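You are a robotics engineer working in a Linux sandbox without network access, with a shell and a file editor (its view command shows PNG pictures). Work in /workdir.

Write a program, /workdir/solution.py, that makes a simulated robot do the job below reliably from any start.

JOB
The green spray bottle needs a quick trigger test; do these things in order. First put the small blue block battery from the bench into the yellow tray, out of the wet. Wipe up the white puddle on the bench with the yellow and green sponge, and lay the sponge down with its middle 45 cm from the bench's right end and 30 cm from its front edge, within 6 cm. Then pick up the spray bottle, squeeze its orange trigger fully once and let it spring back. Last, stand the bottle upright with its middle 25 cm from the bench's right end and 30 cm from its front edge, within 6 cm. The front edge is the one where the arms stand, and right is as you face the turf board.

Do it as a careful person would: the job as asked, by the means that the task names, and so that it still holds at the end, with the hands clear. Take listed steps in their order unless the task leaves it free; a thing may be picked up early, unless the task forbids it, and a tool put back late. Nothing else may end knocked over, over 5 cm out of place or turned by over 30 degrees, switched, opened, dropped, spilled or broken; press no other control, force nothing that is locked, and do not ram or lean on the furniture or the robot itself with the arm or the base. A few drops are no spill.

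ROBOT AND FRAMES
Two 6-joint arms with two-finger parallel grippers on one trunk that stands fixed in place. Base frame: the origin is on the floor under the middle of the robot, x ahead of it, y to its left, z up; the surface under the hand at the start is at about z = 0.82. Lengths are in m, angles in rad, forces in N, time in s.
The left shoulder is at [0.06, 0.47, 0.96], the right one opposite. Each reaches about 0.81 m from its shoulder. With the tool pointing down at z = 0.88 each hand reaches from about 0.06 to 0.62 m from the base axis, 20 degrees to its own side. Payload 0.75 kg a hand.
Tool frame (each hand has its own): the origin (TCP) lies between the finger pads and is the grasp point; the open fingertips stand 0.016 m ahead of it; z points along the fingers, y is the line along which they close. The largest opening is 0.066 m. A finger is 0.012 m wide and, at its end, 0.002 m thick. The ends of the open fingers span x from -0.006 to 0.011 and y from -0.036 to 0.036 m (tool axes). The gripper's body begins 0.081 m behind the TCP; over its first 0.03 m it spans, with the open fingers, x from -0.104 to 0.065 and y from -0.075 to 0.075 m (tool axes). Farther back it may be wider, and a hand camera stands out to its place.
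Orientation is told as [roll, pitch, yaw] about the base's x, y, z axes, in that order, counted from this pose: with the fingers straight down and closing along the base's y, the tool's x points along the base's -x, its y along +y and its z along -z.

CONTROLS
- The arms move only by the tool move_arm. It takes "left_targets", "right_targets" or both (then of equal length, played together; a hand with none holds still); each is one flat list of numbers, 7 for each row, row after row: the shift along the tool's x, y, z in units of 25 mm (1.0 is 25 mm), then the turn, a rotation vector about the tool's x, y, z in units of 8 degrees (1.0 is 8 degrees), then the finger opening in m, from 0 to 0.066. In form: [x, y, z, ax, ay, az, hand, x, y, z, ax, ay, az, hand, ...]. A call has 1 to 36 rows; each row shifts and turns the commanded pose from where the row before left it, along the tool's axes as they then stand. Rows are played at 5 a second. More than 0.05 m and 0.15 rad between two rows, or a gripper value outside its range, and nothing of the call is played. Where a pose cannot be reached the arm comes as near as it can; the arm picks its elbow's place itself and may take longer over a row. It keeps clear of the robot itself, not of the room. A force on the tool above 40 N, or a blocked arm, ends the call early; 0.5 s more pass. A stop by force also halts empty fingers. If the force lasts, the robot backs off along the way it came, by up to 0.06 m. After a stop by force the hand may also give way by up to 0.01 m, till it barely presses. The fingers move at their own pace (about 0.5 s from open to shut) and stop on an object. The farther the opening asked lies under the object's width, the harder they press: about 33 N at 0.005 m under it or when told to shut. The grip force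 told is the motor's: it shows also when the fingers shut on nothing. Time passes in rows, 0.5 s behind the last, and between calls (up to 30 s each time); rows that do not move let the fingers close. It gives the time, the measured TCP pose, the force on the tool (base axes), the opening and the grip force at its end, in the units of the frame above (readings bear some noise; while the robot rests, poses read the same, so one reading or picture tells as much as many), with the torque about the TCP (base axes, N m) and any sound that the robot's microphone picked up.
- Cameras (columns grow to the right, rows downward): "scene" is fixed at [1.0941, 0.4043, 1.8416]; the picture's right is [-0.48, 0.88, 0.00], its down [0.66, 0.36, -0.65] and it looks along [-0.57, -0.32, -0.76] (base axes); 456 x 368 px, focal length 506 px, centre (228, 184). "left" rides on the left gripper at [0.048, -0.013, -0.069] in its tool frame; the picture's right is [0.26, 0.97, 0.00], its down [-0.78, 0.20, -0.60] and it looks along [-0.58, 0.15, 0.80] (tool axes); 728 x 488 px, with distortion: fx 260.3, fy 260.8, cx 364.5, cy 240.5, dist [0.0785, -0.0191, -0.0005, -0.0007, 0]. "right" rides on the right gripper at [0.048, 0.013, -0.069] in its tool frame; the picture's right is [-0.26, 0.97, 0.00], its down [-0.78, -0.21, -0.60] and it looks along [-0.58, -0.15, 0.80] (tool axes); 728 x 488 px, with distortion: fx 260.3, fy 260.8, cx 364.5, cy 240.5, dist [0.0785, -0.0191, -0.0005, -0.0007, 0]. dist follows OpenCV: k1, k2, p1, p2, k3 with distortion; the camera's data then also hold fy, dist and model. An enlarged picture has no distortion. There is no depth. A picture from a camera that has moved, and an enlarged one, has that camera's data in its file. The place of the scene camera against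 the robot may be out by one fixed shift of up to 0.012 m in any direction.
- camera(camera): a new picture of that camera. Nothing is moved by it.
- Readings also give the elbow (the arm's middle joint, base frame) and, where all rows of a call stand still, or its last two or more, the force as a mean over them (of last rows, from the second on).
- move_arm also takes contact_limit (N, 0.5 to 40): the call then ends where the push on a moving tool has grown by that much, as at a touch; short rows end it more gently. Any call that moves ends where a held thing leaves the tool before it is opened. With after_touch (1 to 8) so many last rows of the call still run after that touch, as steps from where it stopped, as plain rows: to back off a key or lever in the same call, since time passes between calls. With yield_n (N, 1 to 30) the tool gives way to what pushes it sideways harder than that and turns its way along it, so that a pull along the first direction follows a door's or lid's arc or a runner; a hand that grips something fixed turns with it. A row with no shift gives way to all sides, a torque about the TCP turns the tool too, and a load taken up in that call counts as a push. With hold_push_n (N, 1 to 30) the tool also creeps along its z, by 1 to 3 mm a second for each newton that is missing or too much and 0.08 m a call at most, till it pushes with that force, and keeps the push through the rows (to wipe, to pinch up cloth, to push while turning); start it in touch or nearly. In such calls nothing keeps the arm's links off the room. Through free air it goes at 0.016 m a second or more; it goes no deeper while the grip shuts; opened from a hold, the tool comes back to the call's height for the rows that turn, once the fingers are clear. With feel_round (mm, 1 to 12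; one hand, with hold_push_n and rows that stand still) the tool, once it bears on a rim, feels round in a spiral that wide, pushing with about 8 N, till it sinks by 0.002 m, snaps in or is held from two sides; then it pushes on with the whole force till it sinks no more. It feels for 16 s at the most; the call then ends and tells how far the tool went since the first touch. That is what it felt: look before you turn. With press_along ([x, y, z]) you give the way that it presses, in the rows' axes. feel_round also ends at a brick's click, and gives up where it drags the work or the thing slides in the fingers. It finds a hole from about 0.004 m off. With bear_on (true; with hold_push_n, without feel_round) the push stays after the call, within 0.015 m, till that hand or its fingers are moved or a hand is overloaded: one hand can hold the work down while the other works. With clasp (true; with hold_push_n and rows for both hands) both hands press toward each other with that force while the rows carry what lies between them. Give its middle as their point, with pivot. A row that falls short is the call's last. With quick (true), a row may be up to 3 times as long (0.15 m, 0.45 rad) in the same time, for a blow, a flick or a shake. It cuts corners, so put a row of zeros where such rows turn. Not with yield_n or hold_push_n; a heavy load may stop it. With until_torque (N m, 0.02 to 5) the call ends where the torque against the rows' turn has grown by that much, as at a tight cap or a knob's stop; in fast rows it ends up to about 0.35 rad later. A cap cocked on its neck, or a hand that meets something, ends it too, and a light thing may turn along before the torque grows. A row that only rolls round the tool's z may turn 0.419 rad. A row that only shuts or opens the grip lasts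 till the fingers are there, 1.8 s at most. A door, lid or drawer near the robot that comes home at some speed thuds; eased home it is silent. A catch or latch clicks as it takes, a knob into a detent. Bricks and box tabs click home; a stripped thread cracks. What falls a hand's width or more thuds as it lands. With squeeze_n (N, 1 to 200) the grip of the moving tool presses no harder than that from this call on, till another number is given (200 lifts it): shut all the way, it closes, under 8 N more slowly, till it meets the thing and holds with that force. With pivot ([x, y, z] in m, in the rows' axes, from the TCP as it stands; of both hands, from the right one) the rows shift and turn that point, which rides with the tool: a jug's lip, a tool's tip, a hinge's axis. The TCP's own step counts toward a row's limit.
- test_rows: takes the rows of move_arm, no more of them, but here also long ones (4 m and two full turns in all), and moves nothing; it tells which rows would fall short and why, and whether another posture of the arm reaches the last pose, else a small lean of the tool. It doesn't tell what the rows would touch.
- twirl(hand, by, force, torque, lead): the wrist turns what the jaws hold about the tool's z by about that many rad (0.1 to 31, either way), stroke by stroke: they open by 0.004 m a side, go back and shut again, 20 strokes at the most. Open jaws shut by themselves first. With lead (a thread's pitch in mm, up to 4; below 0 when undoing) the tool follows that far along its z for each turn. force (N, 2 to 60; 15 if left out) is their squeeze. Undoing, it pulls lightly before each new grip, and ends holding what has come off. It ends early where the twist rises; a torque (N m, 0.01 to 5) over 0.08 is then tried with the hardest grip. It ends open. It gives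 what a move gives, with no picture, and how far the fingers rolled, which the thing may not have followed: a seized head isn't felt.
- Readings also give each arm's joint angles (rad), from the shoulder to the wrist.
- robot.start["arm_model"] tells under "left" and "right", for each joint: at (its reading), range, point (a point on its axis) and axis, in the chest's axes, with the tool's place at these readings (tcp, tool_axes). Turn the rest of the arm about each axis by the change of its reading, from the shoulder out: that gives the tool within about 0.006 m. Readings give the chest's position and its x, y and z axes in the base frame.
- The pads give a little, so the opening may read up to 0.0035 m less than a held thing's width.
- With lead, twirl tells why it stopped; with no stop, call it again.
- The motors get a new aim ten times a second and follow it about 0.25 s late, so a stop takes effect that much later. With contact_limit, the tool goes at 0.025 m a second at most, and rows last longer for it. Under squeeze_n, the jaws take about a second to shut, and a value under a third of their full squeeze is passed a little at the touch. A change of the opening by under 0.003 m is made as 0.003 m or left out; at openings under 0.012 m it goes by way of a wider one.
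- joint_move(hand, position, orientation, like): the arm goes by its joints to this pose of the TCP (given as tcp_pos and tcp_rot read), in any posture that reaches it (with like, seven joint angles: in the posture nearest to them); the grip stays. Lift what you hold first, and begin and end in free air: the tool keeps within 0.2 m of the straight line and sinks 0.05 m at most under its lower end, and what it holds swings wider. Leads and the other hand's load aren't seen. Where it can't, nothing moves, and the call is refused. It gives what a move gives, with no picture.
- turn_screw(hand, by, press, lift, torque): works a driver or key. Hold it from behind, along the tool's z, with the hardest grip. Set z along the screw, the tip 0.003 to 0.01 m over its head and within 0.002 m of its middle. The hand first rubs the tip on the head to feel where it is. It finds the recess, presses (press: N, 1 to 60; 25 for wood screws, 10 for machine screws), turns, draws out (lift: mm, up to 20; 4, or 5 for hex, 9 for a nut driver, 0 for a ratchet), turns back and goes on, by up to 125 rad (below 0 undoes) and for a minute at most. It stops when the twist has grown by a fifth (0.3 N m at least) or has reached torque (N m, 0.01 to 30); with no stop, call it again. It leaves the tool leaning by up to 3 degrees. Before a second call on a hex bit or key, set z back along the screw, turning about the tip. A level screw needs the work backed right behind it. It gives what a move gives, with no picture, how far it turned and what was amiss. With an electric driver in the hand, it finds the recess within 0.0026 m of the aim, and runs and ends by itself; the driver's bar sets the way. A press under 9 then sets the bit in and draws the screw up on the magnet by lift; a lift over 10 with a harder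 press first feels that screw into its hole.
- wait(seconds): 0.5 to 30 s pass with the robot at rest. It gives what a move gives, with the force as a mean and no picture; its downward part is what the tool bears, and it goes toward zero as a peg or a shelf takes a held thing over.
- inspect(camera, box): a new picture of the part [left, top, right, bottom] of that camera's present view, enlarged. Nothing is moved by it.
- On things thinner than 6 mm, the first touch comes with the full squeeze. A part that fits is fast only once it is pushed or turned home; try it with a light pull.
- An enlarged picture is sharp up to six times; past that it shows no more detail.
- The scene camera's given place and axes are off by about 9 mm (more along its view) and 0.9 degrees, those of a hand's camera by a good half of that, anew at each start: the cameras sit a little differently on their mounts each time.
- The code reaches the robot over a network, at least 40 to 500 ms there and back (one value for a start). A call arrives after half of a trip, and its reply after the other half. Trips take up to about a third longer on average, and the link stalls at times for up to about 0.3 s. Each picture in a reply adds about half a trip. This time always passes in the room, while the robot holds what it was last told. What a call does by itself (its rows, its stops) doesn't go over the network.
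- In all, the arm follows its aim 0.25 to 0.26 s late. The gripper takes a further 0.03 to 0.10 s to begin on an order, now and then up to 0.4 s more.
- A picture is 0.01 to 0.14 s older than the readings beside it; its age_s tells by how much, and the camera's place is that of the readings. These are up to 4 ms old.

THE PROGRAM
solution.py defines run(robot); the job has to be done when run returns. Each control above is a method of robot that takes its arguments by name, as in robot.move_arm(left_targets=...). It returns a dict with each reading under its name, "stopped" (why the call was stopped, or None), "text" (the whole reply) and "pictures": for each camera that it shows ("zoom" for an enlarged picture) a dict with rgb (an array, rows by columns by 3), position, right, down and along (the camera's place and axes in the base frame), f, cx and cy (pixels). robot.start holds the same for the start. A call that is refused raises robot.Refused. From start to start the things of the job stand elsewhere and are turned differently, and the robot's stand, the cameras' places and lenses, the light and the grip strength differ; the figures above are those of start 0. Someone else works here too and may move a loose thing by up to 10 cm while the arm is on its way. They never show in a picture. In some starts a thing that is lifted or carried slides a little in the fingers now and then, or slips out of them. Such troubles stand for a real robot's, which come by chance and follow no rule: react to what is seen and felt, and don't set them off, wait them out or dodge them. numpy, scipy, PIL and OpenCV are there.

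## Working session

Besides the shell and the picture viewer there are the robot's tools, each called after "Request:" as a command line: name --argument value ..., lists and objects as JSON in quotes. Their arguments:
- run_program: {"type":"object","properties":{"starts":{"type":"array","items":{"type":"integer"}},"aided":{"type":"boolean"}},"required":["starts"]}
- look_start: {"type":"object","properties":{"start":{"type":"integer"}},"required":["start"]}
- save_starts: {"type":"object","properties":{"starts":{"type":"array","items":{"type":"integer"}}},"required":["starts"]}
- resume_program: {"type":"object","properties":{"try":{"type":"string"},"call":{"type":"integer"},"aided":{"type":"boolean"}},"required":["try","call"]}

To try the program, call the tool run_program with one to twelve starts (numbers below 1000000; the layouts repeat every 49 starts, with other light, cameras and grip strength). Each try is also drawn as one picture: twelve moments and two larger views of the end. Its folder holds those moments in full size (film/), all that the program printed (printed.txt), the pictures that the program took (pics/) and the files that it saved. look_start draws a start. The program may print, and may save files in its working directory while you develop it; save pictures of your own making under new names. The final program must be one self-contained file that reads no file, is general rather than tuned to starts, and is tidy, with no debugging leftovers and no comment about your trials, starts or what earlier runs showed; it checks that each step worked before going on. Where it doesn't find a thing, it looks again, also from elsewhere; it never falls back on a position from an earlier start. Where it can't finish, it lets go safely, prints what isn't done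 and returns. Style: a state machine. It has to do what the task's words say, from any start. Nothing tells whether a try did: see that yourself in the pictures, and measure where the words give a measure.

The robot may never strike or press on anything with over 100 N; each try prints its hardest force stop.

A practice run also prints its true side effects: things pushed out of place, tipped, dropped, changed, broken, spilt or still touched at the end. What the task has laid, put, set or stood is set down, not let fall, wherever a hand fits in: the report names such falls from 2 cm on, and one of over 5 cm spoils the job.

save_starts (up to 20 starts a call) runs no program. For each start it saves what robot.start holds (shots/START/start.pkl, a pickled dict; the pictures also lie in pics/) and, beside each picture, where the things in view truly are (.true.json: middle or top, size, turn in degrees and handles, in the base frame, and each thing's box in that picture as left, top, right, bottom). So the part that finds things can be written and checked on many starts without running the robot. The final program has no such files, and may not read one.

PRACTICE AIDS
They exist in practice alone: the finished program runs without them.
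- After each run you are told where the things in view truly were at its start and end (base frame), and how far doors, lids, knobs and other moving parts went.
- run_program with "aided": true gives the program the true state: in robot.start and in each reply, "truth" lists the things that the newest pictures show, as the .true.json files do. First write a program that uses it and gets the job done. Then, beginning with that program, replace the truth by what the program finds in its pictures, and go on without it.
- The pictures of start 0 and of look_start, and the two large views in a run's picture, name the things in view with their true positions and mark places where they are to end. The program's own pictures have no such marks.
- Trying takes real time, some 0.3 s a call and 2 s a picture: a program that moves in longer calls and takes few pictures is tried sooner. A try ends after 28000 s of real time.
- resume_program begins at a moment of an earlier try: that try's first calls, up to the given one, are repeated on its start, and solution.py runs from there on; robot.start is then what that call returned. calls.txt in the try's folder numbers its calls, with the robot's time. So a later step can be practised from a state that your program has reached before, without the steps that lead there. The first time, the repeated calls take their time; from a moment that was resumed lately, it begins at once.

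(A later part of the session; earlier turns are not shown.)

```bash
cd /workdir && ls && wc -l src/*.py && cat src/10_geometry.py src/20_shapes.py
```

```text
body.py
body_bottle.py
body_sponge.py
build.sh
dev.py
harness.py
lib0.py
m2.py
mont.py
old
pics
pics.py
rec.py
runs
shots
sol.py
solution.py
src
start0
t1.py
t10.py
t11.py
t12.py
t13.py
t14.py
t2.py
t3.py
t4.py
t5.py
t6.py
t7.py
t8.py
t9.py
tab.py
v
  136 src/10_geometry.py
   50 src/20_shapes.py
  383 src/30_vision.py
  210 src/40_arm.py
  104 src/50_plan.py
  883 total
from collections import Counter, namedtuple
from itertools import product

import cv2
import numpy as np
from scipy.spatial.transform import Rotation

BENCH_Z = 0.82
UP = np.array([0.0, 0.0, 1.0])
TOOL_DOWN = np.diag([-1.0, 1.0, -1.0])
OPEN = 0.066


class Setback(Exception):
    """A step did not go as planned."""


# ---------------------------------------------------------------- geometry

def turn(vector):
    """Rotation matrix of a rotation vector."""
    return cv2.Rodrigues(np.asarray(vector, float).reshape(3, 1))[0]


def turn_z(angle):
    return turn([0.0, 0.0, angle])


def turn_vector(matrix):
    return Rotation.from_matrix(matrix).as_rotvec()


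def wrap(angle, period=2 * np.pi):
    return (angle + period / 2) % period - period / 2


def cross(a, b):
    return np.array([a[1] * b[2] - a[2] * b[1], a[2] * b[0] - a[0] * b[2], a[0] * b[1] - a[1] * b[0]])


def heading(angle):
    return np.array([np.cos(angle), np.sin(angle), 0.0])


def tool_axes(azimuth, lean):
    """Fingers down, their tips swung out toward azimuth by lean; the jaws close across."""
    return turn_z(azimuth) @ turn([0.0, -lean, 0.0]) @ TOOL_DOWN


class Pose:
    """A place p and axes R."""

    def __init__(self, p, R):
        self.p, self.R = np.array(p, float), np.array(R, float)

    @staticmethod
    def on_bench(x, y, yaw):
        return Pose([x, y, BENCH_Z], turn_z(yaw))

    def __mul__(self, other):
        return Pose(self.p + self.R @ other.p, self.R @ other.R)

    def __call__(self, points):
        return np.asarray(points) @ self.R.T + self.p

    def inverse(self):
        return Pose(-self.R.T @ self.p, self.R.T)

    def shifted(self, shift):
        return Pose(self.p + shift, self.R)

    def backed(self, distance):
        """This pose drawn back along its own z."""
        return self.shifted(-distance * self.R[:, 2])

    def raised(self, height):
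        return self.shifted(height * UP)

    def above(self, distance):
        """This pose drawn back halfway between its own z and the vertical."""
        way = UP - self.R[:, 2]
        return self.shifted(distance * way / np.linalg.norm(way))

    def moved(self, values):
        """This pose shifted along the bench and turned about the vertical."""
        return Pose(self.p + [values[0], values[1], 0.0], turn_z(values[2]) @ self.R)

    def toward(self, other, share):
        return Pose(self.p + share * (other.p - self.p),
                    self.R @ turn(share * turn_vector(self.R.T @ other.R)))

    def angle_to(self, other):
        return float(np.linalg.norm(turn_vector(self.R.T @ other.R)))

    @property
    def yaw(self):
        return float(np.arctan2(self.R[1, 0], self.R[0, 0]))


def nudged(pose, values):
    """A pose shifted by the first three values and turned about its place by the last three."""
    return Pose(pose.p + values[:3], turn(values[3:6]) @ pose.R)


def gap(to, start):
    """The six values by which one pose has to be nudged to reach another."""
    return np.concatenate([to.p - start.p, turn_vector(to.R @ start.R.T)])


def box(x, y, z):
    return np.array([[a, b, c] for a in x for b in y for c in z], float)


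def lattice(x, y, z, step=0.02):
    """Points that fill a box."""
    return box(*(np.linspace(low, high, int(np.ceil((high - low) / step)) + 1) for low, high in (x, y, z)))


def rounded(length, width, radius, heights, steps=5):
    """Corners of a rectangle with round corners at each of the heights."""
    angles = np.linspace(0, np.pi / 2, steps)
    quarter = [(length / 2 - radius * (1 - np.cos(a)), width / 2 - radius * (1 - np.sin(a))) for a in angles]
    return np.array([[sx * x, sy * y, z] for x, y in quarter for sx in (1, -1) for sy in (1, -1) for z in heights])


def oval(length, width, heights, power=2.0, steps=20):
    angles = np.linspace(0, 2 * np.pi, steps, endpoint=False)
    c, s = np.cos(angles), np.sin(angles)
    x = length / 2 * np.sign(c) * np.abs(c) ** (2 / power)
    y = width / 2 * np.sign(s) * np.abs(s) ** (2 / power)
    return np.array([[a, b, z] for a, b in zip(x, y) for z in heights])


def slab(profile, width):
    """An (x, z) outline drawn out along y."""
    return np.array([[x, y, z] for x, z in profile for y in (-width / 2, width / 2)])


# ---------------------------------------------------------------- shapes
# A shape is a list of convex parts (colour, corners). Its origin is on the bench under its middle.

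BATTERY = [('print', box((-0.0223, 0.0223), (-0.013, 0.013), (0.0, 0.017)))]
TRAY = [('yellow', box((-0.075, 0.075), (-0.06, 0.06), (0.0, 0.04)))]
SPONGE = [('yellow', rounded(0.0945, 0.064, 0.0085, (0.002, 0.025))),
          ('green', rounded(0.0945, 0.064, 0.0085, (0.026, 0.0315)))]
# The bottle's x runs from its neck toward the nozzle.
BOTTLE = [('green', np.vstack([oval(0.0816, 0.051, (0.003, 0.079), 2.6), oval(0.072, 0.0475, (0.091,), 2.4),
                               oval(0.0256, 0.0256, (0.138,))])),
          ('green', oval(0.027, 0.027, (0.135, 0.162))),
          ('orange', oval(0.033, 0.033, (0.162, 0.181))),
          ('orange', oval(0.0217, 0.0217, (0.181, 0.1945))),
          ('orange', slab([(0.0395, 0.202), (0.0317, 0.200), (0.0424, 0.1735), (0.0472, 0.1735)], 0.0128)),
          ('orange', slab([(0.0472, 0.1735), (0.0424, 0.1735), (0.0396, 0.1555), (0.0438, 0.1555)], 0.0128)),
          ('white', slab([(0.044, 0.225), (-0.0233, 0.2215), (-0.030, 0.217), (-0.035, 0.205), (-0.018, 0.192),
                          (0.012, 0.1945), (0.044, 0.204)], 0.023)),
          ('white', slab([(-0.035, 0.205), (-0.040, 0.186), (-0.034, 0.1805), (-0.018, 0.192)], 0.023)),
          ('orange', box((0.045, 0.058), (-0.0075, 0.0075), (0.207, 0.222)))]

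# The colour to look for, the height and the size of that colour's patch, and the turn after which it looks the same.
Kind = namedtuple('Kind', 'shape colour height size period')
KINDS = {'battery': Kind(BATTERY, 'blue', 0.012, 0.03, np.pi), 'tray': Kind(TRAY, 'yellow', 0.02, 0.125, np.pi),
         'sponge': Kind(SPONGE, 'green', 0.03, 0.072, np.pi), 'bottle': Kind(BOTTLE, 'green', 0.07, 0.08, 2 * np.pi)}

# A finger, in the tool's frame, with its pad at y = 0.
BLADE = np.vstack([box((-0.0025, 0.0074), (0.0001, 0.0019), (0.0176,)), box((-0.0211, 0.0217), (0.0052,), (-0.035,)),
                   box((-0.02, 0.0181), (0.0249,), (-0.035,))])
FINGER_ROOT = np.vstack([BLADE[4:], box((-0.028, 0.028), (0.006, 0.027), (-0.046, -0.058)),
                         box((-0.02, 0.02), (0.008, 0.027), (-0.078,))])


def fingers(opening, parts=(BLADE, FINGER_ROOT)):
    """The two fingers as a shape in the tool's frame."""
    return [('dark', (part + [0, opening / 2, 0]) * [1, side, 1]) for side in (1, -1) for part in parts]


FINGERTIP = np.array([0.0074, 0.0, 0.0176])
GRIPPER_BODY = np.vstack([lattice((-0.033, 0.033), (-0.075, 0.075), (-0.1, -0.078), 0.023),
                          lattice((-0.11, -0.05), (-0.025, 0.025), (-0.14, -0.085), 0.028),
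                          lattice((0.045, 0.068), (-0.03, 0.03), (-0.095, -0.068), 0.028)])


def finger_points(opening):
    """Points along the edges of both fingers."""
    blade = [BLADE[tip] + share * (BLADE[root] - BLADE[tip])
             for tip, root in ((0, 4), (2, 5), (1, 6), (3, 7)) for share in (0.0, 0.25, 0.5, 0.75)]
    return np.vstack([corners for _, corners in fingers(opening, (np.array(blade), FINGER_ROOT))])
```

```bash
cd /workdir && cat src/30_vision.py
```

```text
# ---------------------------------------------------------------- pictures

WOOD_RGB = np.array([205.0, 178.0, 140.0], np.float32)


def ramp(value, zero, one):
    return np.clip((value - zero) / (one - zero), 0.0, 1.0)


class View:
    """One picture without distortion, as maps that tell how well each pixel fits each colour."""

    def __init__(self, picture, wood=None):
        rgb = np.ascontiguousarray(picture['rgb'])
        self.height, self.width = rgb.shape[:2]
        self.focal = np.array([picture['f'], picture.get('fy', picture['f'])], float)
        self.centre = np.array([picture['cx'], picture['cy']], float) - 0.5
        self.seen = np.ones(rgb.shape[:2], np.uint8)
        if picture.get('dist') is not None:
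            K = np.array([[self.focal[0], 0, self.centre[0]], [0, self.focal[1], self.centre[1]], [0, 0, 1]])
            maps = cv2.initUndistortRectifyMap(K, np.array(picture['dist'], float), None, K,
                                               (self.width, self.height), cv2.CV_32FC1)
            rgb = cv2.remap(rgb, *maps, cv2.INTER_LINEAR, borderMode=cv2.BORDER_REPLICATE)
            self.seen = cv2.remap(self.seen, *maps, cv2.INTER_NEAREST)
        axes = np.column_stack([picture['right'], picture['down'], picture['along']])
        self.tool = Pose(picture['position'], Rotation.from_matrix(axes).as_matrix())
        self.mount = Pose(np.zeros(3), np.eye(3))
        self.rgb = cv2.GaussianBlur(rgb.astype(np.float32), (0, 0), 0.7)
        self.wood = self._wood_colour(wood)
        self.colour = self._colour_maps()

    @property
    def camera(self):
        return self.tool * self.mount

    def _wood_colour(self, known):
        """The bench's colour in this picture, which sets the white balance."""
        sample = self.rgb[::4, ::4].reshape(-1, 3)
        r, g, b = sample.T
        if known is None:
            like = (r > 80) & (g > 0.75 * r) & (g < 1.03 * r) & (b > 0.62 * g) & (b < 0.93 * g) & (r < 252)
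        else:
            tint = np.log((sample + 1) / known)
            like = (np.ptp(tint, axis=1) < 0.1) & (np.abs(tint[:, 1]) < 0.6) & (r < 252)
        if like.mean() < 0.04:
            return WOOD_RGB if known is None else known
        return np.median(sample[like], axis=0)

    def _colour_maps(self):
        balanced = self.rgb * (WOOD_RGB / self.wood)
        r, g, b = cv2.split(balanced + 8)
        red, blue, light = np.log(r / g), np.log(b / g), balanced.max(axis=2) / WOOD_RGB[0]
        glare = ramp(self.rgb.min(axis=2), 235, 250)
        lit = ramp(light, 0.08, 0.16)
        warm = ramp(blue, -0.36, -0.56) * ramp(red, -0.15, 0.0) * lit
        grey = np.maximum(ramp(blue, -0.17, -0.08) * ramp(red, -0.22, -0.1), glare)
        dark = ramp(light, 0.55, 0.25)
        return {'green': ramp(red, -0.03, -0.3) * ramp(blue, -0.03, -0.15) * lit,
                'yellow': warm,
                'orange': warm * ramp(red + 0.1 * blue, 0.0, 0.12),
                'white': grey * ramp(light, 0.35, 0.6),
                'blue': ramp(blue, 0.06, 0.2) * ramp(red, -0.05, -0.2) * lit,
                'print': np.maximum(ramp(blue, -0.17, -0.06), glare),
                'dark': dark,
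                'wood': (1 - ramp(np.abs(blue + 0.24), 0.07, 0.13)) * (1 - ramp(np.abs(red - 0.14), 0.06, 0.12))
                * ramp(light, 0.3, 0.45)}

    def pixels(self, points):
        """Where points given in the camera's frame show."""
        return points[..., :2] / np.maximum(points[..., 2:], 0.004) * self.focal + self.centre

    def project(self, points):
        return self.pixels(self.camera.inverse()(points))

    def on_level(self, pixels, z):
        """The points at height z that show at these pixels."""
        flat = (np.asarray(pixels, float) - self.centre) / self.focal
        rays = np.concatenate([flat, np.ones_like(flat[..., :1])], axis=-1) @ self.camera.R.T
        return self.camera.p + rays * ((z - self.camera.p[2]) / np.minimum(rays[..., 2:], -0.02))

    def outlines(self, shape, relative):
        """(colour, corners, pixels) of each part's outline, the farthest part first."""
        found = []
        for colour, corners in shape:
            points = relative(corners)
            if points[:, 2].max() > 0.01:
                pixels = np.clip(self.pixels(points), -8000, 8000)
                hull = cv2.convexHull(pixels.astype(np.float32), returnPoints=False)[:, 0]
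                found.append((-np.linalg.norm(points.mean(axis=0)), colour, corners[hull], pixels[hull]))
        return [part[1:] for part in sorted(found, key=lambda part: part[0])]

    def cover(self, shape, relative, grow=0):
        """Mask of the pixels that a shape covers."""
        mask = np.zeros((self.height, self.width), np.uint8)
        for _, _, pixels in self.outlines(shape, relative):
            fill(mask, pixels, 1)
        return cv2.dilate(mask, np.ones((2 * grow + 1,) * 2, np.uint8)) if grow else mask

    def hide(self, shape, relative, grow):
        self.seen = self.seen & (1 - self.cover(shape, relative, grow))


def fill(image, pixels, value):
    cv2.fillConvexPoly(image, np.round(pixels * 8).astype(np.int32), value, shift=3)


def sample(image, pixels, nearest=False):
    grid = np.ascontiguousarray(np.atleast_3d(pixels).reshape(len(pixels), -1, 2), np.float32)
    values = cv2.remap(image, grid, None, cv2.INTER_NEAREST if nearest else cv2.INTER_LINEAR)
    return values.reshape(pixels.shape[:-1] + image.shape[2:])


def outline_points(view, shape, relative):
    """Points along the edges at which a shape's colour ends: (colour, points, pixels, outward normals)."""
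    parts = view.outlines(shape, relative)
    number = {colour: k + 1 for k, colour in enumerate(dict.fromkeys(colour for colour, _ in shape))}
    labels = np.zeros((view.height, view.width), np.uint8)
    for colour, _, pixels in parts:
        fill(labels, pixels, number[colour])
    for colour, corners, pixels in parts:
        sides = np.roll(pixels, -1, axis=0) - pixels
        lengths = np.linalg.norm(sides, axis=1) + 1e-9
        ends = np.cumsum(lengths)
        along = np.arange(1.0, ends[-1], max(3.0, ends[-1] / 400))
        if not len(along):
            continue
        side = np.searchsorted(ends, along)
        share = 1 - (ends[side] - along) / lengths[side]
        points = corners[side] + share[:, None] * (np.roll(corners, -1, axis=0) - corners)[side]
        normals = sides[side][:, ::-1] * [1, -1] / lengths[side, None]
        at = view.pixels(relative(points))
        keep = ((sample(labels, at - 1.5 * normals, True) == number[colour])
                & (sample(labels, at + 2.5 * normals, True) != number[colour])
                & (sample(view.seen, at + 3 * normals, True) > 0) & (sample(view.seen, at - 3 * normals, True) > 0))
        if keep.any():
            yield colour, points[keep], at[keep], normals[keep]


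def match_edges(view, shape, relative, reach):
    """Seeks each outline point's edge in the picture within reach pixels: points, normals, targets, found."""
    steps = np.arange(-reach - 3, reach + 4)
    matches = []
    for colour, points, at, normals in outline_points(view, shape, relative):
        line = at[:, None] + steps[None, :, None] * normals[:, None]
        profile, seen = sample(view.colour[colour], line), sample(view.seen, line, True)
        n = len(steps) - 6
        drop = sum(profile[:, k:k + n] - profile[:, 6 - k:6 - k + n] for k in range(3)) / 3
        drop = drop * seen[:, :n] * seen[:, 6:]
        best = np.argmax(drop * (1 - 0.3 * np.abs(steps[3:-3]) / reach), axis=1)
        rough = at + steps[3:-3][best, None] * normals
        across = sample(view.rgb, rough[:, None] + np.arange(-3, 4)[None, :, None] * normals[:, None])
        contrast = (across[:, 0] - across[:, -1])[:, None]
        falls = np.maximum(-(np.diff(across, axis=1) * contrast).sum(axis=2), 0) ** 2 + 1e-9
        offset = falls @ np.arange(-2.5, 3) / falls.sum(axis=1)
        matches.append((points, normals, rough + offset[:, None] * normals, drop[np.arange(len(best)), best] > 0.3))
    if not matches:
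        return np.zeros((0, 3)), np.zeros((0, 2)), np.zeros((0, 2)), np.zeros(0, bool)
    return tuple(np.concatenate(column) for column in zip(*matches))


def misses(view, relative, points, normals, targets):
    return ((view.pixels(relative(points)) - targets) * normals).sum(axis=1)


def improve(matches, values, spread, widths):
    """One robust least-squares step for numbers that are expected within spread of zero.

    Each match is (view, edges, which, place): place() makes the shape's pose in that camera's frame
    from the numbers with the indices in which.
    """
    all_slopes, all_misses = [], []
    for view, edges, which, place in matches:
        own = values[which]
        tried = np.array([misses(view, place(own + nudge), *edges)
                          for nudge in np.vstack([0 * own, 1e-5 * np.eye(len(own))])])
        all_slopes.append(np.zeros((tried.shape[1], len(values))))
        all_slopes[-1][:, which] = (tried[1:] - tried[0]).T / 1e-5
        all_misses.append(tried[0])
    slopes, miss = np.vstack(all_slopes), np.concatenate(all_misses)
    step = np.zeros(len(values))
    for width in widths:
        weights = 0.3 / (1 + ((miss + slopes @ step) / max(width, 1.0)) ** 2) ** 2 / max(1.0, widths[-1]) ** 2
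        normal = slopes.T @ (slopes * weights[:, None]) + np.diag(spread ** -2)
        step = -np.linalg.solve(normal, slopes.T @ (weights * miss) + values / spread ** 2)
    return values + step


Fit = namedtuple('Fit', 'values share edges')


def fit_edges(view, shape, place, spread, reaches=(20, 14, 10, 6, 4, 4)):
    """Fits the numbers of place() so that a shape's outline lies on the picture's edges.

    Gives the numbers, the share of the visible outline that then lies on edges, and those edges.
    """
    values = np.zeros(len(spread))
    for reach in reaches:
        *edges, found = match_edges(view, shape, place(values), reach)
        values = improve([(view, [column[found] for column in edges], np.arange(len(values)), place)],
                         values, np.array(spread), reach * np.array([0.6, 0.4, 0.25, 0.25]))
    *edges, found = match_edges(view, shape, place(values), 4)
    good = found & (np.abs(misses(view, place(values), *edges)) < 2.5)
    return Fit(values, float(good.sum() / max(len(good), 1)), [column[good] for column in edges])


def overlap(view, shape, relative):
    """How well the picture has a shape's colours where the shape would show, and how much of it is in view."""
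    parts = view.outlines(shape, relative)
    labels = np.zeros((view.height, view.width), np.uint8)
    for k, (_, _, pixels) in enumerate(parts):
        fill(labels, pixels, k + 1)
    shown = labels * view.seen
    if shown.sum() == 0:
        return 0.0, 0.0
    area = max(np.count_nonzero(labels), max(cv2.contourArea(pixels.astype(np.float32)) for _, _, pixels in parts))
    agree = sum(view.colour[colour][shown == k + 1].sum() for k, (colour, _, _) in enumerate(parts))
    return float(agree / np.count_nonzero(shown)), float(np.count_nonzero(shown) / area)


def slide(view, shape, poses, anchor, radius):
    """Slides each pose's outline over the picture, by up to radius at the anchor point.

    Gives (score, pose, the pixel to which the anchor went) for each, the best first.
    """
    relative = view.camera.inverse()
    depth = relative(anchor)[2]
    placed = [view.outlines(shape, relative * pose) for pose in poses]
    if depth < 0.03 or not all(placed):
        return []
    middle = view.project(anchor)
    pixels = np.vstack([part[2] for parts in placed for part in parts])
    low, high = np.maximum(pixels.min(axis=0), middle - 400), np.minimum(pixels.max(axis=0), middle + 400)
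    scale = min(1.0, 80 / (high - low).max())
    margin = int(min(radius / depth, 1.0) * view.focal[0] * scale) + 1
    size = np.ceil((high - low) * scale).astype(int) + 1
    crop = np.array([[scale, 0, margin - low[0] * scale], [0, scale, margin - low[1] * scale]])
    votes = {colour: cv2.warpAffine((2 * view.colour[colour] - 1) * view.seen * (3 if colour == 'orange' else 1),
                                    crop, tuple(size + 2 * margin))
             for colour in dict(shape)}
    found = []
    for pose, parts in zip(poses, placed):
        labels = np.zeros(size[::-1], np.uint8)
        for colour, _, outline in parts:
            fill(labels, (outline - low) * scale, list(votes).index(colour) + 1)
        score = sum(cv2.matchTemplate(vote, (labels == k + 1).astype(np.float32), cv2.TM_CCORR)
                    for k, vote in enumerate(votes.values()))
        _, best, _, at = cv2.minMaxLoc(score)
        if best > 0:
            found.append((best, pose, middle + (np.array(at) - margin) / scale))
    return sorted(found, key=lambda item: -item[0])


def search_bench(view, shape, spot, radius, yaws):
    """The two poses on the bench near a spot at which a shape best covers its colours."""
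    level = BENCH_Z + 0.7 * max(corners[:, 2].max() for _, corners in shape)
    chosen = []
    for _, pose, pixel in slide(view, shape, [Pose.on_bench(spot[0], spot[1], yaw) for yaw in yaws],
                                np.array([spot[0], spot[1], level]), radius):
        if len(chosen) < 2 and all(abs(wrap(pose.yaw - other.yaw)) > 0.6 for other in chosen):
            chosen.append(Pose.on_bench(*view.on_level(pixel, level)[:2], pose.yaw))
    return chosen


# The pose of a thing on the bench in one view, and what that tells about the height and tilt of the hand.
Sighting = namedtuple('Sighting', 'view pose correction edges score')


def sight(view, name, spot, radius, yaws, tilt):
    """The best fit of a thing that stands on the bench near a spot, or None; tilt is the doubt in the hand's."""
    shape, best = KINDS[name].shape, None
    for pose in search_bench(view, shape, spot, radius, yaws):
        def place(values, pose=pose):
            return (nudged(view.tool, np.r_[0, 0, values[3:], 0]) * view.mount).inverse() * pose.moved(values)

        fit = fit_edges(view, shape, place, [0.02, 0.02, 0.3, 0.005, tilt, tilt])
        agree, shown = overlap(view, shape, place(fit.values))
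        score = fit.share ** 2 * agree * np.sqrt(shown * len(fit.edges[0]))
        if (fit.share > 0.55 and agree > 0.55 and shown > 0.25 and len(fit.edges[0]) > 10
                and abs(fit.values[3]) < 0.02 and (best is None or score > best.score)):
            best = Sighting(view, pose.moved(fit.values), np.r_[0, 0, fit.values[3:], 0], fit.edges, score)
    return best


def sightings(view, name, tilt):
    """Every place in a view at which a patch of a thing's colour fits that thing, the best first."""
    kind, found = KINDS[name], []
    mask = cv2.morphologyEx((view.colour[kind.colour] > 0.5).astype(np.uint8) & view.seen, cv2.MORPH_CLOSE,
                            np.ones((5, 5), np.uint8))
    _, _, stats, middles = cv2.connectedComponentsWithStats(mask)
    for area, middle in zip(stats[1:, cv2.CC_STAT_AREA], middles[1:]):
        spot = view.on_level(middle, BENCH_Z + kind.height)
        size = np.sqrt(area) * view.camera.inverse()(spot)[2] / view.focal[0]
        if area > 12 and 0.35 < size / kind.size < 2.2 and 0.12 < spot[0] < 0.8 and -0.6 < spot[1] < 0.65:
            found.append(sight(view, name, spot, 0.7 * kind.size, np.arange(0, kind.period, np.pi / 12), tilt))
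    return sorted(filter(None, found), key=lambda sighting: -sighting.score)


def agreeing(found, period):
    """The strongest group of sightings that show a thing at one place and turn, the best first."""
    found = sorted(found, key=lambda sighting: -sighting.score)
    groups = [[lead] + [other for other in found if other.view is not lead.view
                        and np.linalg.norm(other.pose.p - lead.pose.p) < 0.06
                        and abs(wrap(other.pose.yaw - lead.pose.yaw, period)) < 0.35] for lead in found]
    return max(groups, key=lambda group: sum(sighting.score for sighting in group), default=[])


def adjust(views, groups, tilt):
    """Fits the errors of both hands and the poses of the things to all sightings at once.

    views holds each hand's views and groups each thing's sightings. The views are corrected;
    the result is each hand's error and each thing's pose.
    """
    spread, matches = [], []

    def unknowns(*spreads):
        spread.extend(spreads)
        return list(range(len(spread) - len(spreads), len(spread)))

    of_hand = {hand: unknowns(0.004, 0.004, 0.006, tilt, tilt, tilt) for hand in views}
    of_view = {view: of_hand[hand] + unknowns(0.002, 0.002, 0.003, 0.012, 0.012, 0.012)
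               for hand in views for view in views[hand]}
    of_thing = {name: unknowns(0.05, 0.05, 0.3) for name in groups}
    for name, group in groups.items():
        lead = group[0].pose
        for view, pose, _, edges, _ in group:
            twin = lead.moved([0, 0, pose.yaw - lead.yaw - wrap(pose.yaw - lead.yaw, KINDS[name].period)])

            def place(values, view=view, twin=twin):
                return (nudged(view.tool, values[:6] + values[6:12]) * view.mount).inverse() * twin.moved(values[12:])

            matches.append((view, edges, of_view[view] + of_thing[name], place))
    values = np.zeros(len(spread))
    for width in (40, 15, 6, 3, 2) if matches else ():
        values = improve(matches, values, np.array(spread), [width] * 2)
    for view, which in of_view.items():
        view.tool = nudged(view.tool, values[which[:6]] + values[which[6:]])
    return ({hand: values[which] for hand, which in of_hand.items()},
            {name: groups[name][0].pose.moved(values[which]) for name, which in of_thing.items()})


def fit_free(view, shape, guess, middle, radius):
    """Fits a shape in all six ways near a guess, turning it about its point middle: the pose and the edges' share."""
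    anchor = guess(middle)
    for _, _, pixel in slide(view, shape, [guess], anchor, radius):
        anchor = view.camera(np.append((pixel - view.centre) / view.focal, 1) * view.camera.inverse()(anchor)[2])

    def pose(values):
        return nudged(Pose(anchor, guess.R), values) * Pose(-np.array(middle), np.eye(3))

    fit = fit_edges(view, shape, lambda values: view.camera.inverse() * pose(values), [0.008] * 3 + [0.06] * 3)
    return pose(fit.values), fit.share


def colour_at(views, colour, points, things):
    """How well points have a colour, as the views show that see them past the things, and how well they are seen."""
    total, weight = np.zeros(points.shape[:-1]), np.zeros(points.shape[:-1])
    for view in views:
        clear = view.seen
        for name, pose in things.items():
            clear = clear & (1 - view.cover(KINDS[name].shape, view.camera.inverse() * pose, 5))
        local = view.camera.inverse()(points)
        pixels = np.clip(view.pixels(local), -1e4, 1e4)
        steepness = (view.camera.p[2] - points[..., 2]) / np.linalg.norm(local, axis=-1)
        sharpness = sample(clear, pixels, True) * (local[..., 2] > 0.03) * np.clip(steepness, 0, 1) ** 3
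        total += sharpness * sample(view.colour[colour], pixels)
        weight += sharpness
    return total / (weight + 1e-9), weight


def level_grid(x, y, step, z=BENCH_Z):
    xs, ys = np.meshgrid(np.arange(*x, step), np.arange(*y, step), indexing='ij')
    return np.dstack([xs, ys, np.full_like(xs, z)])


def wood_begins(wood, weight, places):
    """The place along the first axis at which the bench's wood begins, or None."""
    seen = weight > 0.1
    profile = ((2 * wood - 1) * seen).sum(axis=1) / (seen.sum(axis=1) + 5)
    steps = np.correlate(profile, np.repeat([-1.0, 1.0], 8) / 16, 'valid')
    best = int(np.argmax(steps))
    return float(places[best + 7:best + 9].mean()) if steps[best] > 0.55 else None
```

```bash
cd /workdir && cat src/40_arm.py src/50_plan.py
```

```text
# ---------------------------------------------------------------- arms

class Linkage:
    """The reach of one arm: where its elbow and wrist lie for a pose of the tool."""

    def __init__(self, model, chest):
        points = chest(model['point'])
        self.shoulder = points[1]
        self.upper = np.linalg.norm(points[3] - points[1])
        self.fore = np.linalg.norm(points[5] - points[3])
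        self.hand = np.linalg.norm(chest(model['tcp']) - points[5])
        self.range = np.array(model['range'])
        self.joints = list(zip(points, np.array(model['axis']) @ chest.R.T, model['at']))

    def jacobian(self, angles, point):
        """How a point of the tool shifts and turns with each of the six joints that move."""
        frame, columns = Pose(np.zeros(3), np.eye(3)), []
        for (pivot, axis, zero), angle in zip(self.joints, angles):
            pivot, axis = frame(pivot), frame.R @ axis
            columns.append(np.concatenate([cross(axis, point - pivot), axis]))
            rotation = turn(axis * (angle - zero))
            frame = Pose(pivot - rotation @ pivot, rotation) * frame
        return np.delete(columns, 2, axis=0).T

    def bearing(self, point):
        return float(np.arctan2(point[1] - self.shoulder[1], point[0] - self.shoulder[0]))

    def solve(self, pose):
        """Elbow, wrist, the stretch of the arm (1 is straight) and the wrist's twist, bend and roll."""
        y, z = pose.R[:, 1], pose.R[:, 2]
        wrist = pose.p - self.hand * z
        span = wrist - self.shoulder
        length = np.linalg.norm(span)
        out = heading(self.bearing(wrist))
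        cosine = (self.upper ** 2 + length ** 2 - self.fore ** 2) / (2 * self.upper * length)
        rise = np.arctan2(span[2], span @ out) + np.arccos(np.clip(cosine, -1, 1))
        elbow = self.shoulder + self.upper * (np.cos(rise) * out + np.sin(rise) * UP)
        forearm = (wrist - elbow) / np.linalg.norm(wrist - elbow)
        side = np.array([-out[1], out[0], 0.0])
        below = cross(side, forearm)
        sign = 1.0 if z @ below >= 0 else -1.0
        bend = sign * np.arccos(np.clip(z @ forearm, -1, 1))
        twist = np.arctan2(sign * (z @ side), sign * (z @ below))
        hinge = np.cos(twist) * side - np.sin(twist) * below
        roll = np.arctan2(cross(hinge, y) @ z, hinge @ y)
        return elbow, wrist, length / (self.upper + self.fore), twist, bend, roll

    def slack(self, pose):
        """How far the pose lies within reach, roughly in metres; below zero it is out of reach."""
        _, wrist, stretch, _, bend, roll = self.solve(pose)
        return min((0.985 - stretch) * (self.upper + self.fore),
                   np.linalg.norm((wrist - self.shoulder)[:2]) - 0.12,
                   0.2 * (self.range[5, 1] - 0.04 - bend), 0.2 * (abs(bend) - 0.2),
                   0.2 * (self.range[6, 1] - 0.06 - abs(roll)))

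    def between(self, start, end):
        """The way from one pose to another as a function of 0..1; the wrist turns the way its range allows."""
        def azimuth(pose):
            return np.arctan2(-pose.R[0, 1], pose.R[1, 1])

        swing = wrap(azimuth(end) - azimuth(start))
        rolled = self.solve(end)[5] - self.solve(start)[5]
        if abs(rolled + swing - wrap(self.bearing(end.p) - self.bearing(start.p))) > np.pi:
            swing -= np.sign(swing) * 2 * np.pi
        rest = turn_vector((turn_z(swing) @ start.R).T @ end.R)
        angle = abs(swing) + np.linalg.norm(rest)
        return (lambda share: Pose(start.p + share * (end.p - start.p),
                                   turn_z(share * swing) @ start.R @ turn(share * rest))), angle


class Hand:
    """One hand: what it was told, what it reads, and by how much it truly lies off its readings."""

    def __init__(self, robot, side):
        self.robot, self.side = robot, side
        chest = Pose(robot.start['chest position'], np.array(robot.start['chest axes']).T)
        self.linkage = Linkage(robot.start['arm_model'][side], chest)
        self.reply = robot.start
        self.aim = self.read
        self.opening = OPEN
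        self.mount = self.read.inverse() * View(robot.start['pictures'][side]).camera
        self.mount_found = False
        self.error = np.zeros(6)
        self.wood = None
        # By how much each joint's aim has to lead it against friction, going down and going up in angle.
        self.lead = np.array([[-0.0025, -0.019, -0.007, -0.003, -0.004, -0.004],
                              [0.003, 0.013, 0.007, 0.003, 0.004, 0.004]])

    @property
    def read(self):
        rot = Rotation.from_euler('xyz', self.reply[self.side + '_tcp_rot']).as_matrix()
        return Pose(self.reply[self.side + '_tcp_pos'], rot @ TOOL_DOWN)

    @property
    def width(self):
        return float(self.reply[self.side + '_grip_width'])

    @property
    def holding(self):
        return self.width > 0.01 and self.reply[self.side + '_gripper_force'] > 1.5 and self.opening < self.width + 0.001

    @property
    def pose(self):
        """The best guess at the tool's true pose."""
        return nudged(self.read, self.error)

    def as_read(self, pose):
        return nudged(pose, -self.error)

    def play(self, aims, **options):
        """Plays one row for each aim."""
        for first in range(0, len(aims), 36):
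            rows = []
            for aim in aims[first:first + 36]:
                step = self.aim.inverse() * aim
                rows += [*(step.p / 0.025), *(turn_vector(step.R) / np.radians(8)), self.opening]
                self.aim = aim
            self.aim, aim = self.read, self.aim
            self.reply = self.robot.move_arm(**{self.side + '_targets': [float(x) for x in rows]}, **options)
            self._arrived(aim)

    def _arrived(self, aim):
        stopped = self.reply['stopped'] or ('out of reach' in self.reply['text'] and 'out of reach')
        self.aim = self.read if stopped else aim
        if stopped:
            raise Setback(f'the {self.side} arm stopped: {stopped}')

    def steps(self, start, end, pace):
        way, angle = self.linkage.between(start, end)
        count = max(1, int(np.ceil(max(np.linalg.norm(end.p - start.p) / pace, angle / min(0.13, 8 * pace)))))
        return [way((k + 1) / count) for k in range(count)]

    def move(self, *poses, pace=0.03, **options):
        """Goes through the poses; pace is the length of a row."""
        aims = [self.aim]
        for pose in poses:
            aims += self.steps(aims[-1], self.as_read(pose), pace)
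        self.play(aims[1:], **options)

    def swing(self, pose):
        """Goes to a pose by the joints, which lets the wrist pass through its straight position."""
        wanted = self.as_read(pose)
        like = list(self.reply[self.side + '_joint angles'][:4]) + list(self.linkage.solve(wanted)[3:])
        self.reply = self.robot.joint_move(
            hand=self.side, position=wanted.p.tolist(), like=[float(angle) for angle in like],
            orientation=Rotation.from_matrix(wanted.R @ TOOL_DOWN).as_euler('xyz').tolist())
        self._arrived(wanted)

    def creep(self, pose, pace=0.005, free=True):
        """Goes a short way exactly, each joint aiming ahead by its friction; in free air that is learnt anew."""
        wanted, read = self.as_read(pose), self.read
        jacobian = self.linkage.jacobian(self.reply[self.side + '_joint angles'], read.p)
        inverse = np.linalg.pinv(jacobian, 0.004)
        travel, lag = inverse @ gap(wanted, read), inverse @ gap(self.aim, read)
        way = (travel > 0).astype(int)
        load = np.ones((2, 6))
        load[0, 1] = max(0.6, np.linalg.norm(read.p - self.linkage.shoulder) / 0.44) ** 1.6
        lead = self.lead * load
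        ahead = jacobian @ np.where(np.abs(travel) > 0.001, lead[way, range(6)], np.clip(lag, *lead))
        aims = [read] + self.steps(read, wanted, pace)
        aims.insert(-1, aims[-2].toward(aims[-1], 0.7))
        aims = [nudged(aim, ahead) for aim in aims]
        self.play(self.steps(self.aim, aims[0], 0.04) + aims[1:])
        if free:
            moved, lag = inverse @ gap(self.read, read), inverse @ gap(self.aim, self.read)
            for k in np.flatnonzero(np.abs(travel) > 0.002):
                stuck = moved[k] / travel[k] < 0.3
                seen = (lag[k] + stuck * 0.004 * np.sign(travel[k])) / load[way[k], k]
                self.lead[way[k], k] += 0.6 * np.clip(seen - self.lead[way[k], k], -0.012, 0.012)

    def settle(self, pose, tolerance=0.0013, pace=0.005):
        for _ in range(3):
            self.creep(pose, pace)
            if np.abs(self.pose.p - pose.p).max() < tolerance:
                break

    def touch_down(self, pose):
        """Lowers what is held onto what lies under it, expected at pose, till the hand stays behind its aim."""
        self.settle(pose.raised(0.012), 0.003, 0.008)
        for height in np.arange(0.004, -0.025, -0.005):
            self.creep(pose.raised(height), 0.004, free=False)
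            if self.pose.p[2] - pose.p[2] - height > 0.0045:
                return
        raise Setback('nothing was felt under the hand')

    def grip(self, opening):
        self.opening = float(np.clip(opening, 0.0, OPEN))
        self.play([self.aim] * 3)

    def look(self):
        """A new view from this hand's camera, with the fingers masked out."""
        view = View(self.robot.camera(camera=self.side)['pictures'][self.side], self.wood)
        self.wood = view.wood
        if not self.mount_found:
            self._find_mount(view)
        view.tool, view.mount = self.pose, self.mount
        view.hide(fingers(self.width), self.mount.inverse(), 3)
        return view

    def _find_mount(self, view):
        """Sees from the fingers' outlines where the camera truly sits on the hand."""
        given, seen = self.mount, view.seen
        view.hide(fingers(self.width, [FINGER_ROOT]), given.inverse(), 30)
        fit = fit_edges(view, fingers(self.width, [BLADE]), lambda values: nudged(given, values).inverse(),
                        [0.005] * 6, (35, 25, 16, 10, 6, 4, 4))
        view.seen = seen
        if fit.share > 0.7 and len(fit.edges[0]) > 100:
            self.mount, self.mount_found = nudged(given, fit.values), True


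# ---------------------------------------------------------------- planning

def block(pose, low, high):
    """An obstacle: a box between two corners in a pose's frame."""
    low, high = np.array(low, float), np.array(high, float)
    return pose((low + high) / 2), pose.R, (high - low) / 2


def blocks_of(shape, pose):
    return [block(pose, corners.min(axis=0), corners.max(axis=0)) for _, corners in shape]


def points_of(shape):
    return np.vstack([lattice(*zip(corners.min(axis=0), corners.max(axis=0)), 0.035) for _, corners in shape])


def distance(points, blocks):
    """From each point to the nearest block; below zero inside one."""
    middles, axes, halves = (np.array(column) for column in zip(*blocks))
    outside = np.abs((points - middles[:, None]) @ axes) - halves[:, None]
    return (np.linalg.norm(np.maximum(outside, 0), axis=2) + np.minimum(outside.max(axis=2), 0)).min(axis=0)


class Planner:
    """Finds poses and ways at which one arm, with what it holds, is within reach and clear of the blocks."""

    def __init__(self, hand, blocks, opening, load=()):
        self.hand, self.blocks = hand, blocks
        self.points = np.vstack([GRIPPER_BODY, finger_points(opening), np.reshape(load, (-1, 3))])

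    def room(self, pose):
        """The least clearance at a pose; too little reach counts as too little clearance."""
        linkage, read = self.hand.linkage, self.hand.as_read(pose)
        reach = 3 * linkage.slack(read) + 0.012
        if reach < -0.03:
            return reach
        elbow, wrist = linkage.solve(read)[:2]
        arm = np.vstack([np.linspace(pose([0, 0, -0.13]), pose([0, 0, -linkage.hand]), 3), np.linspace(wrist, elbow, 7)])
        points = pose(self.points)
        gaps = distance(np.vstack([arm, points]), self.blocks)
        return min(reach, gaps[:len(arm)].min() - 0.045, gaps[len(arm):].min(),
                   points[:len(GRIPPER_BODY), 2].min() - BENCH_Z)

    def best(self, options, margin=0.012, ample=0.03):
        """Of the options (cost, poses, result), the cheapest result at whose poses there is room, or None.

        The lack of ample room adds one to the cost for each millimetre.
        """
        best, least = None, np.inf
        for cost, poses, result in sorted(options, key=lambda option: option[0]):
            if cost >= least:
                break
            room = ample
            for pose in poses:
                room = min(room, self.room(pose)) if room >= margin else room
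            if room >= margin and cost + 1000 * (ample - room) < least:
                best, least = result, cost + 1000 * (ample - room)
        return best

    def spare(self, path, ends, enough):
        """By how much a path has more room than it needs; near its ends it may have as little as they do."""
        least = np.inf
        for start, end in zip(path, path[1:]):
            way, angle = self.hand.linkage.between(start, end)
            count = int(max(np.linalg.norm(end.p - start.p) / 0.02, angle / 0.12)) + 1
            for share in np.arange(1, count + 1) / count:
                pose = way(share)
                need = min(0.028, *(room - 0.002 + 0.2 * np.linalg.norm(pose.p - at.p) for at, room in ends))
                least = min(least, self.room(pose) - need)
                if least < enough:
                    return least
        return least

    def route(self, goal):
        """The poses of a short way from where the hand is to the goal."""
        start = self.hand.pose
        paths = [[]]
        for height in (0.03, 0.06, 0.1, 0.15, 0.22):
            level = max(start.p[2], goal.p[2]) + height - 0.03
            firsts = (start.raised(height), start.above(height), start.raised(level - start.p[2]))
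            lasts = (goal.raised(height), goal.above(height), goal.raised(level - goal.p[2]))
            paths += [[pose] for pose in firsts + lasts] + [list(pair) for pair in zip(firsts, lasts)]
        way, random = self.hand.linkage.between(start, goal)[0], np.random.default_rng(0)
        for _ in range(150):
            via = way(random.uniform()).shifted(random.uniform([-0.2, -0.2, 0.0], [0.1, 0.2, 0.2]) * random.uniform())
            paths += [[via], [start.above(0.06), via, goal.above(0.06)]]
        paths = [[start] + path + [goal] for path in paths]
        paths.sort(key=lambda path: np.linalg.norm(np.diff([pose.p for pose in path], axis=0), axis=1).sum())
        ends = [(pose, self.room(pose)) for pose in (start, goal)]
        best, most = None, -0.016
        for path in paths:
            spare = self.spare(path, ends, most)
            if spare > most:
                best, most = path[1:], spare
            if most >= 0:
                break
        if best is None:
            raise Setback(f'the {self.hand.side} arm has no free way')
        return best

    def go(self, goal, pace=0.03):
        self.hand.move(*self.route(goal), pace=pace)
```

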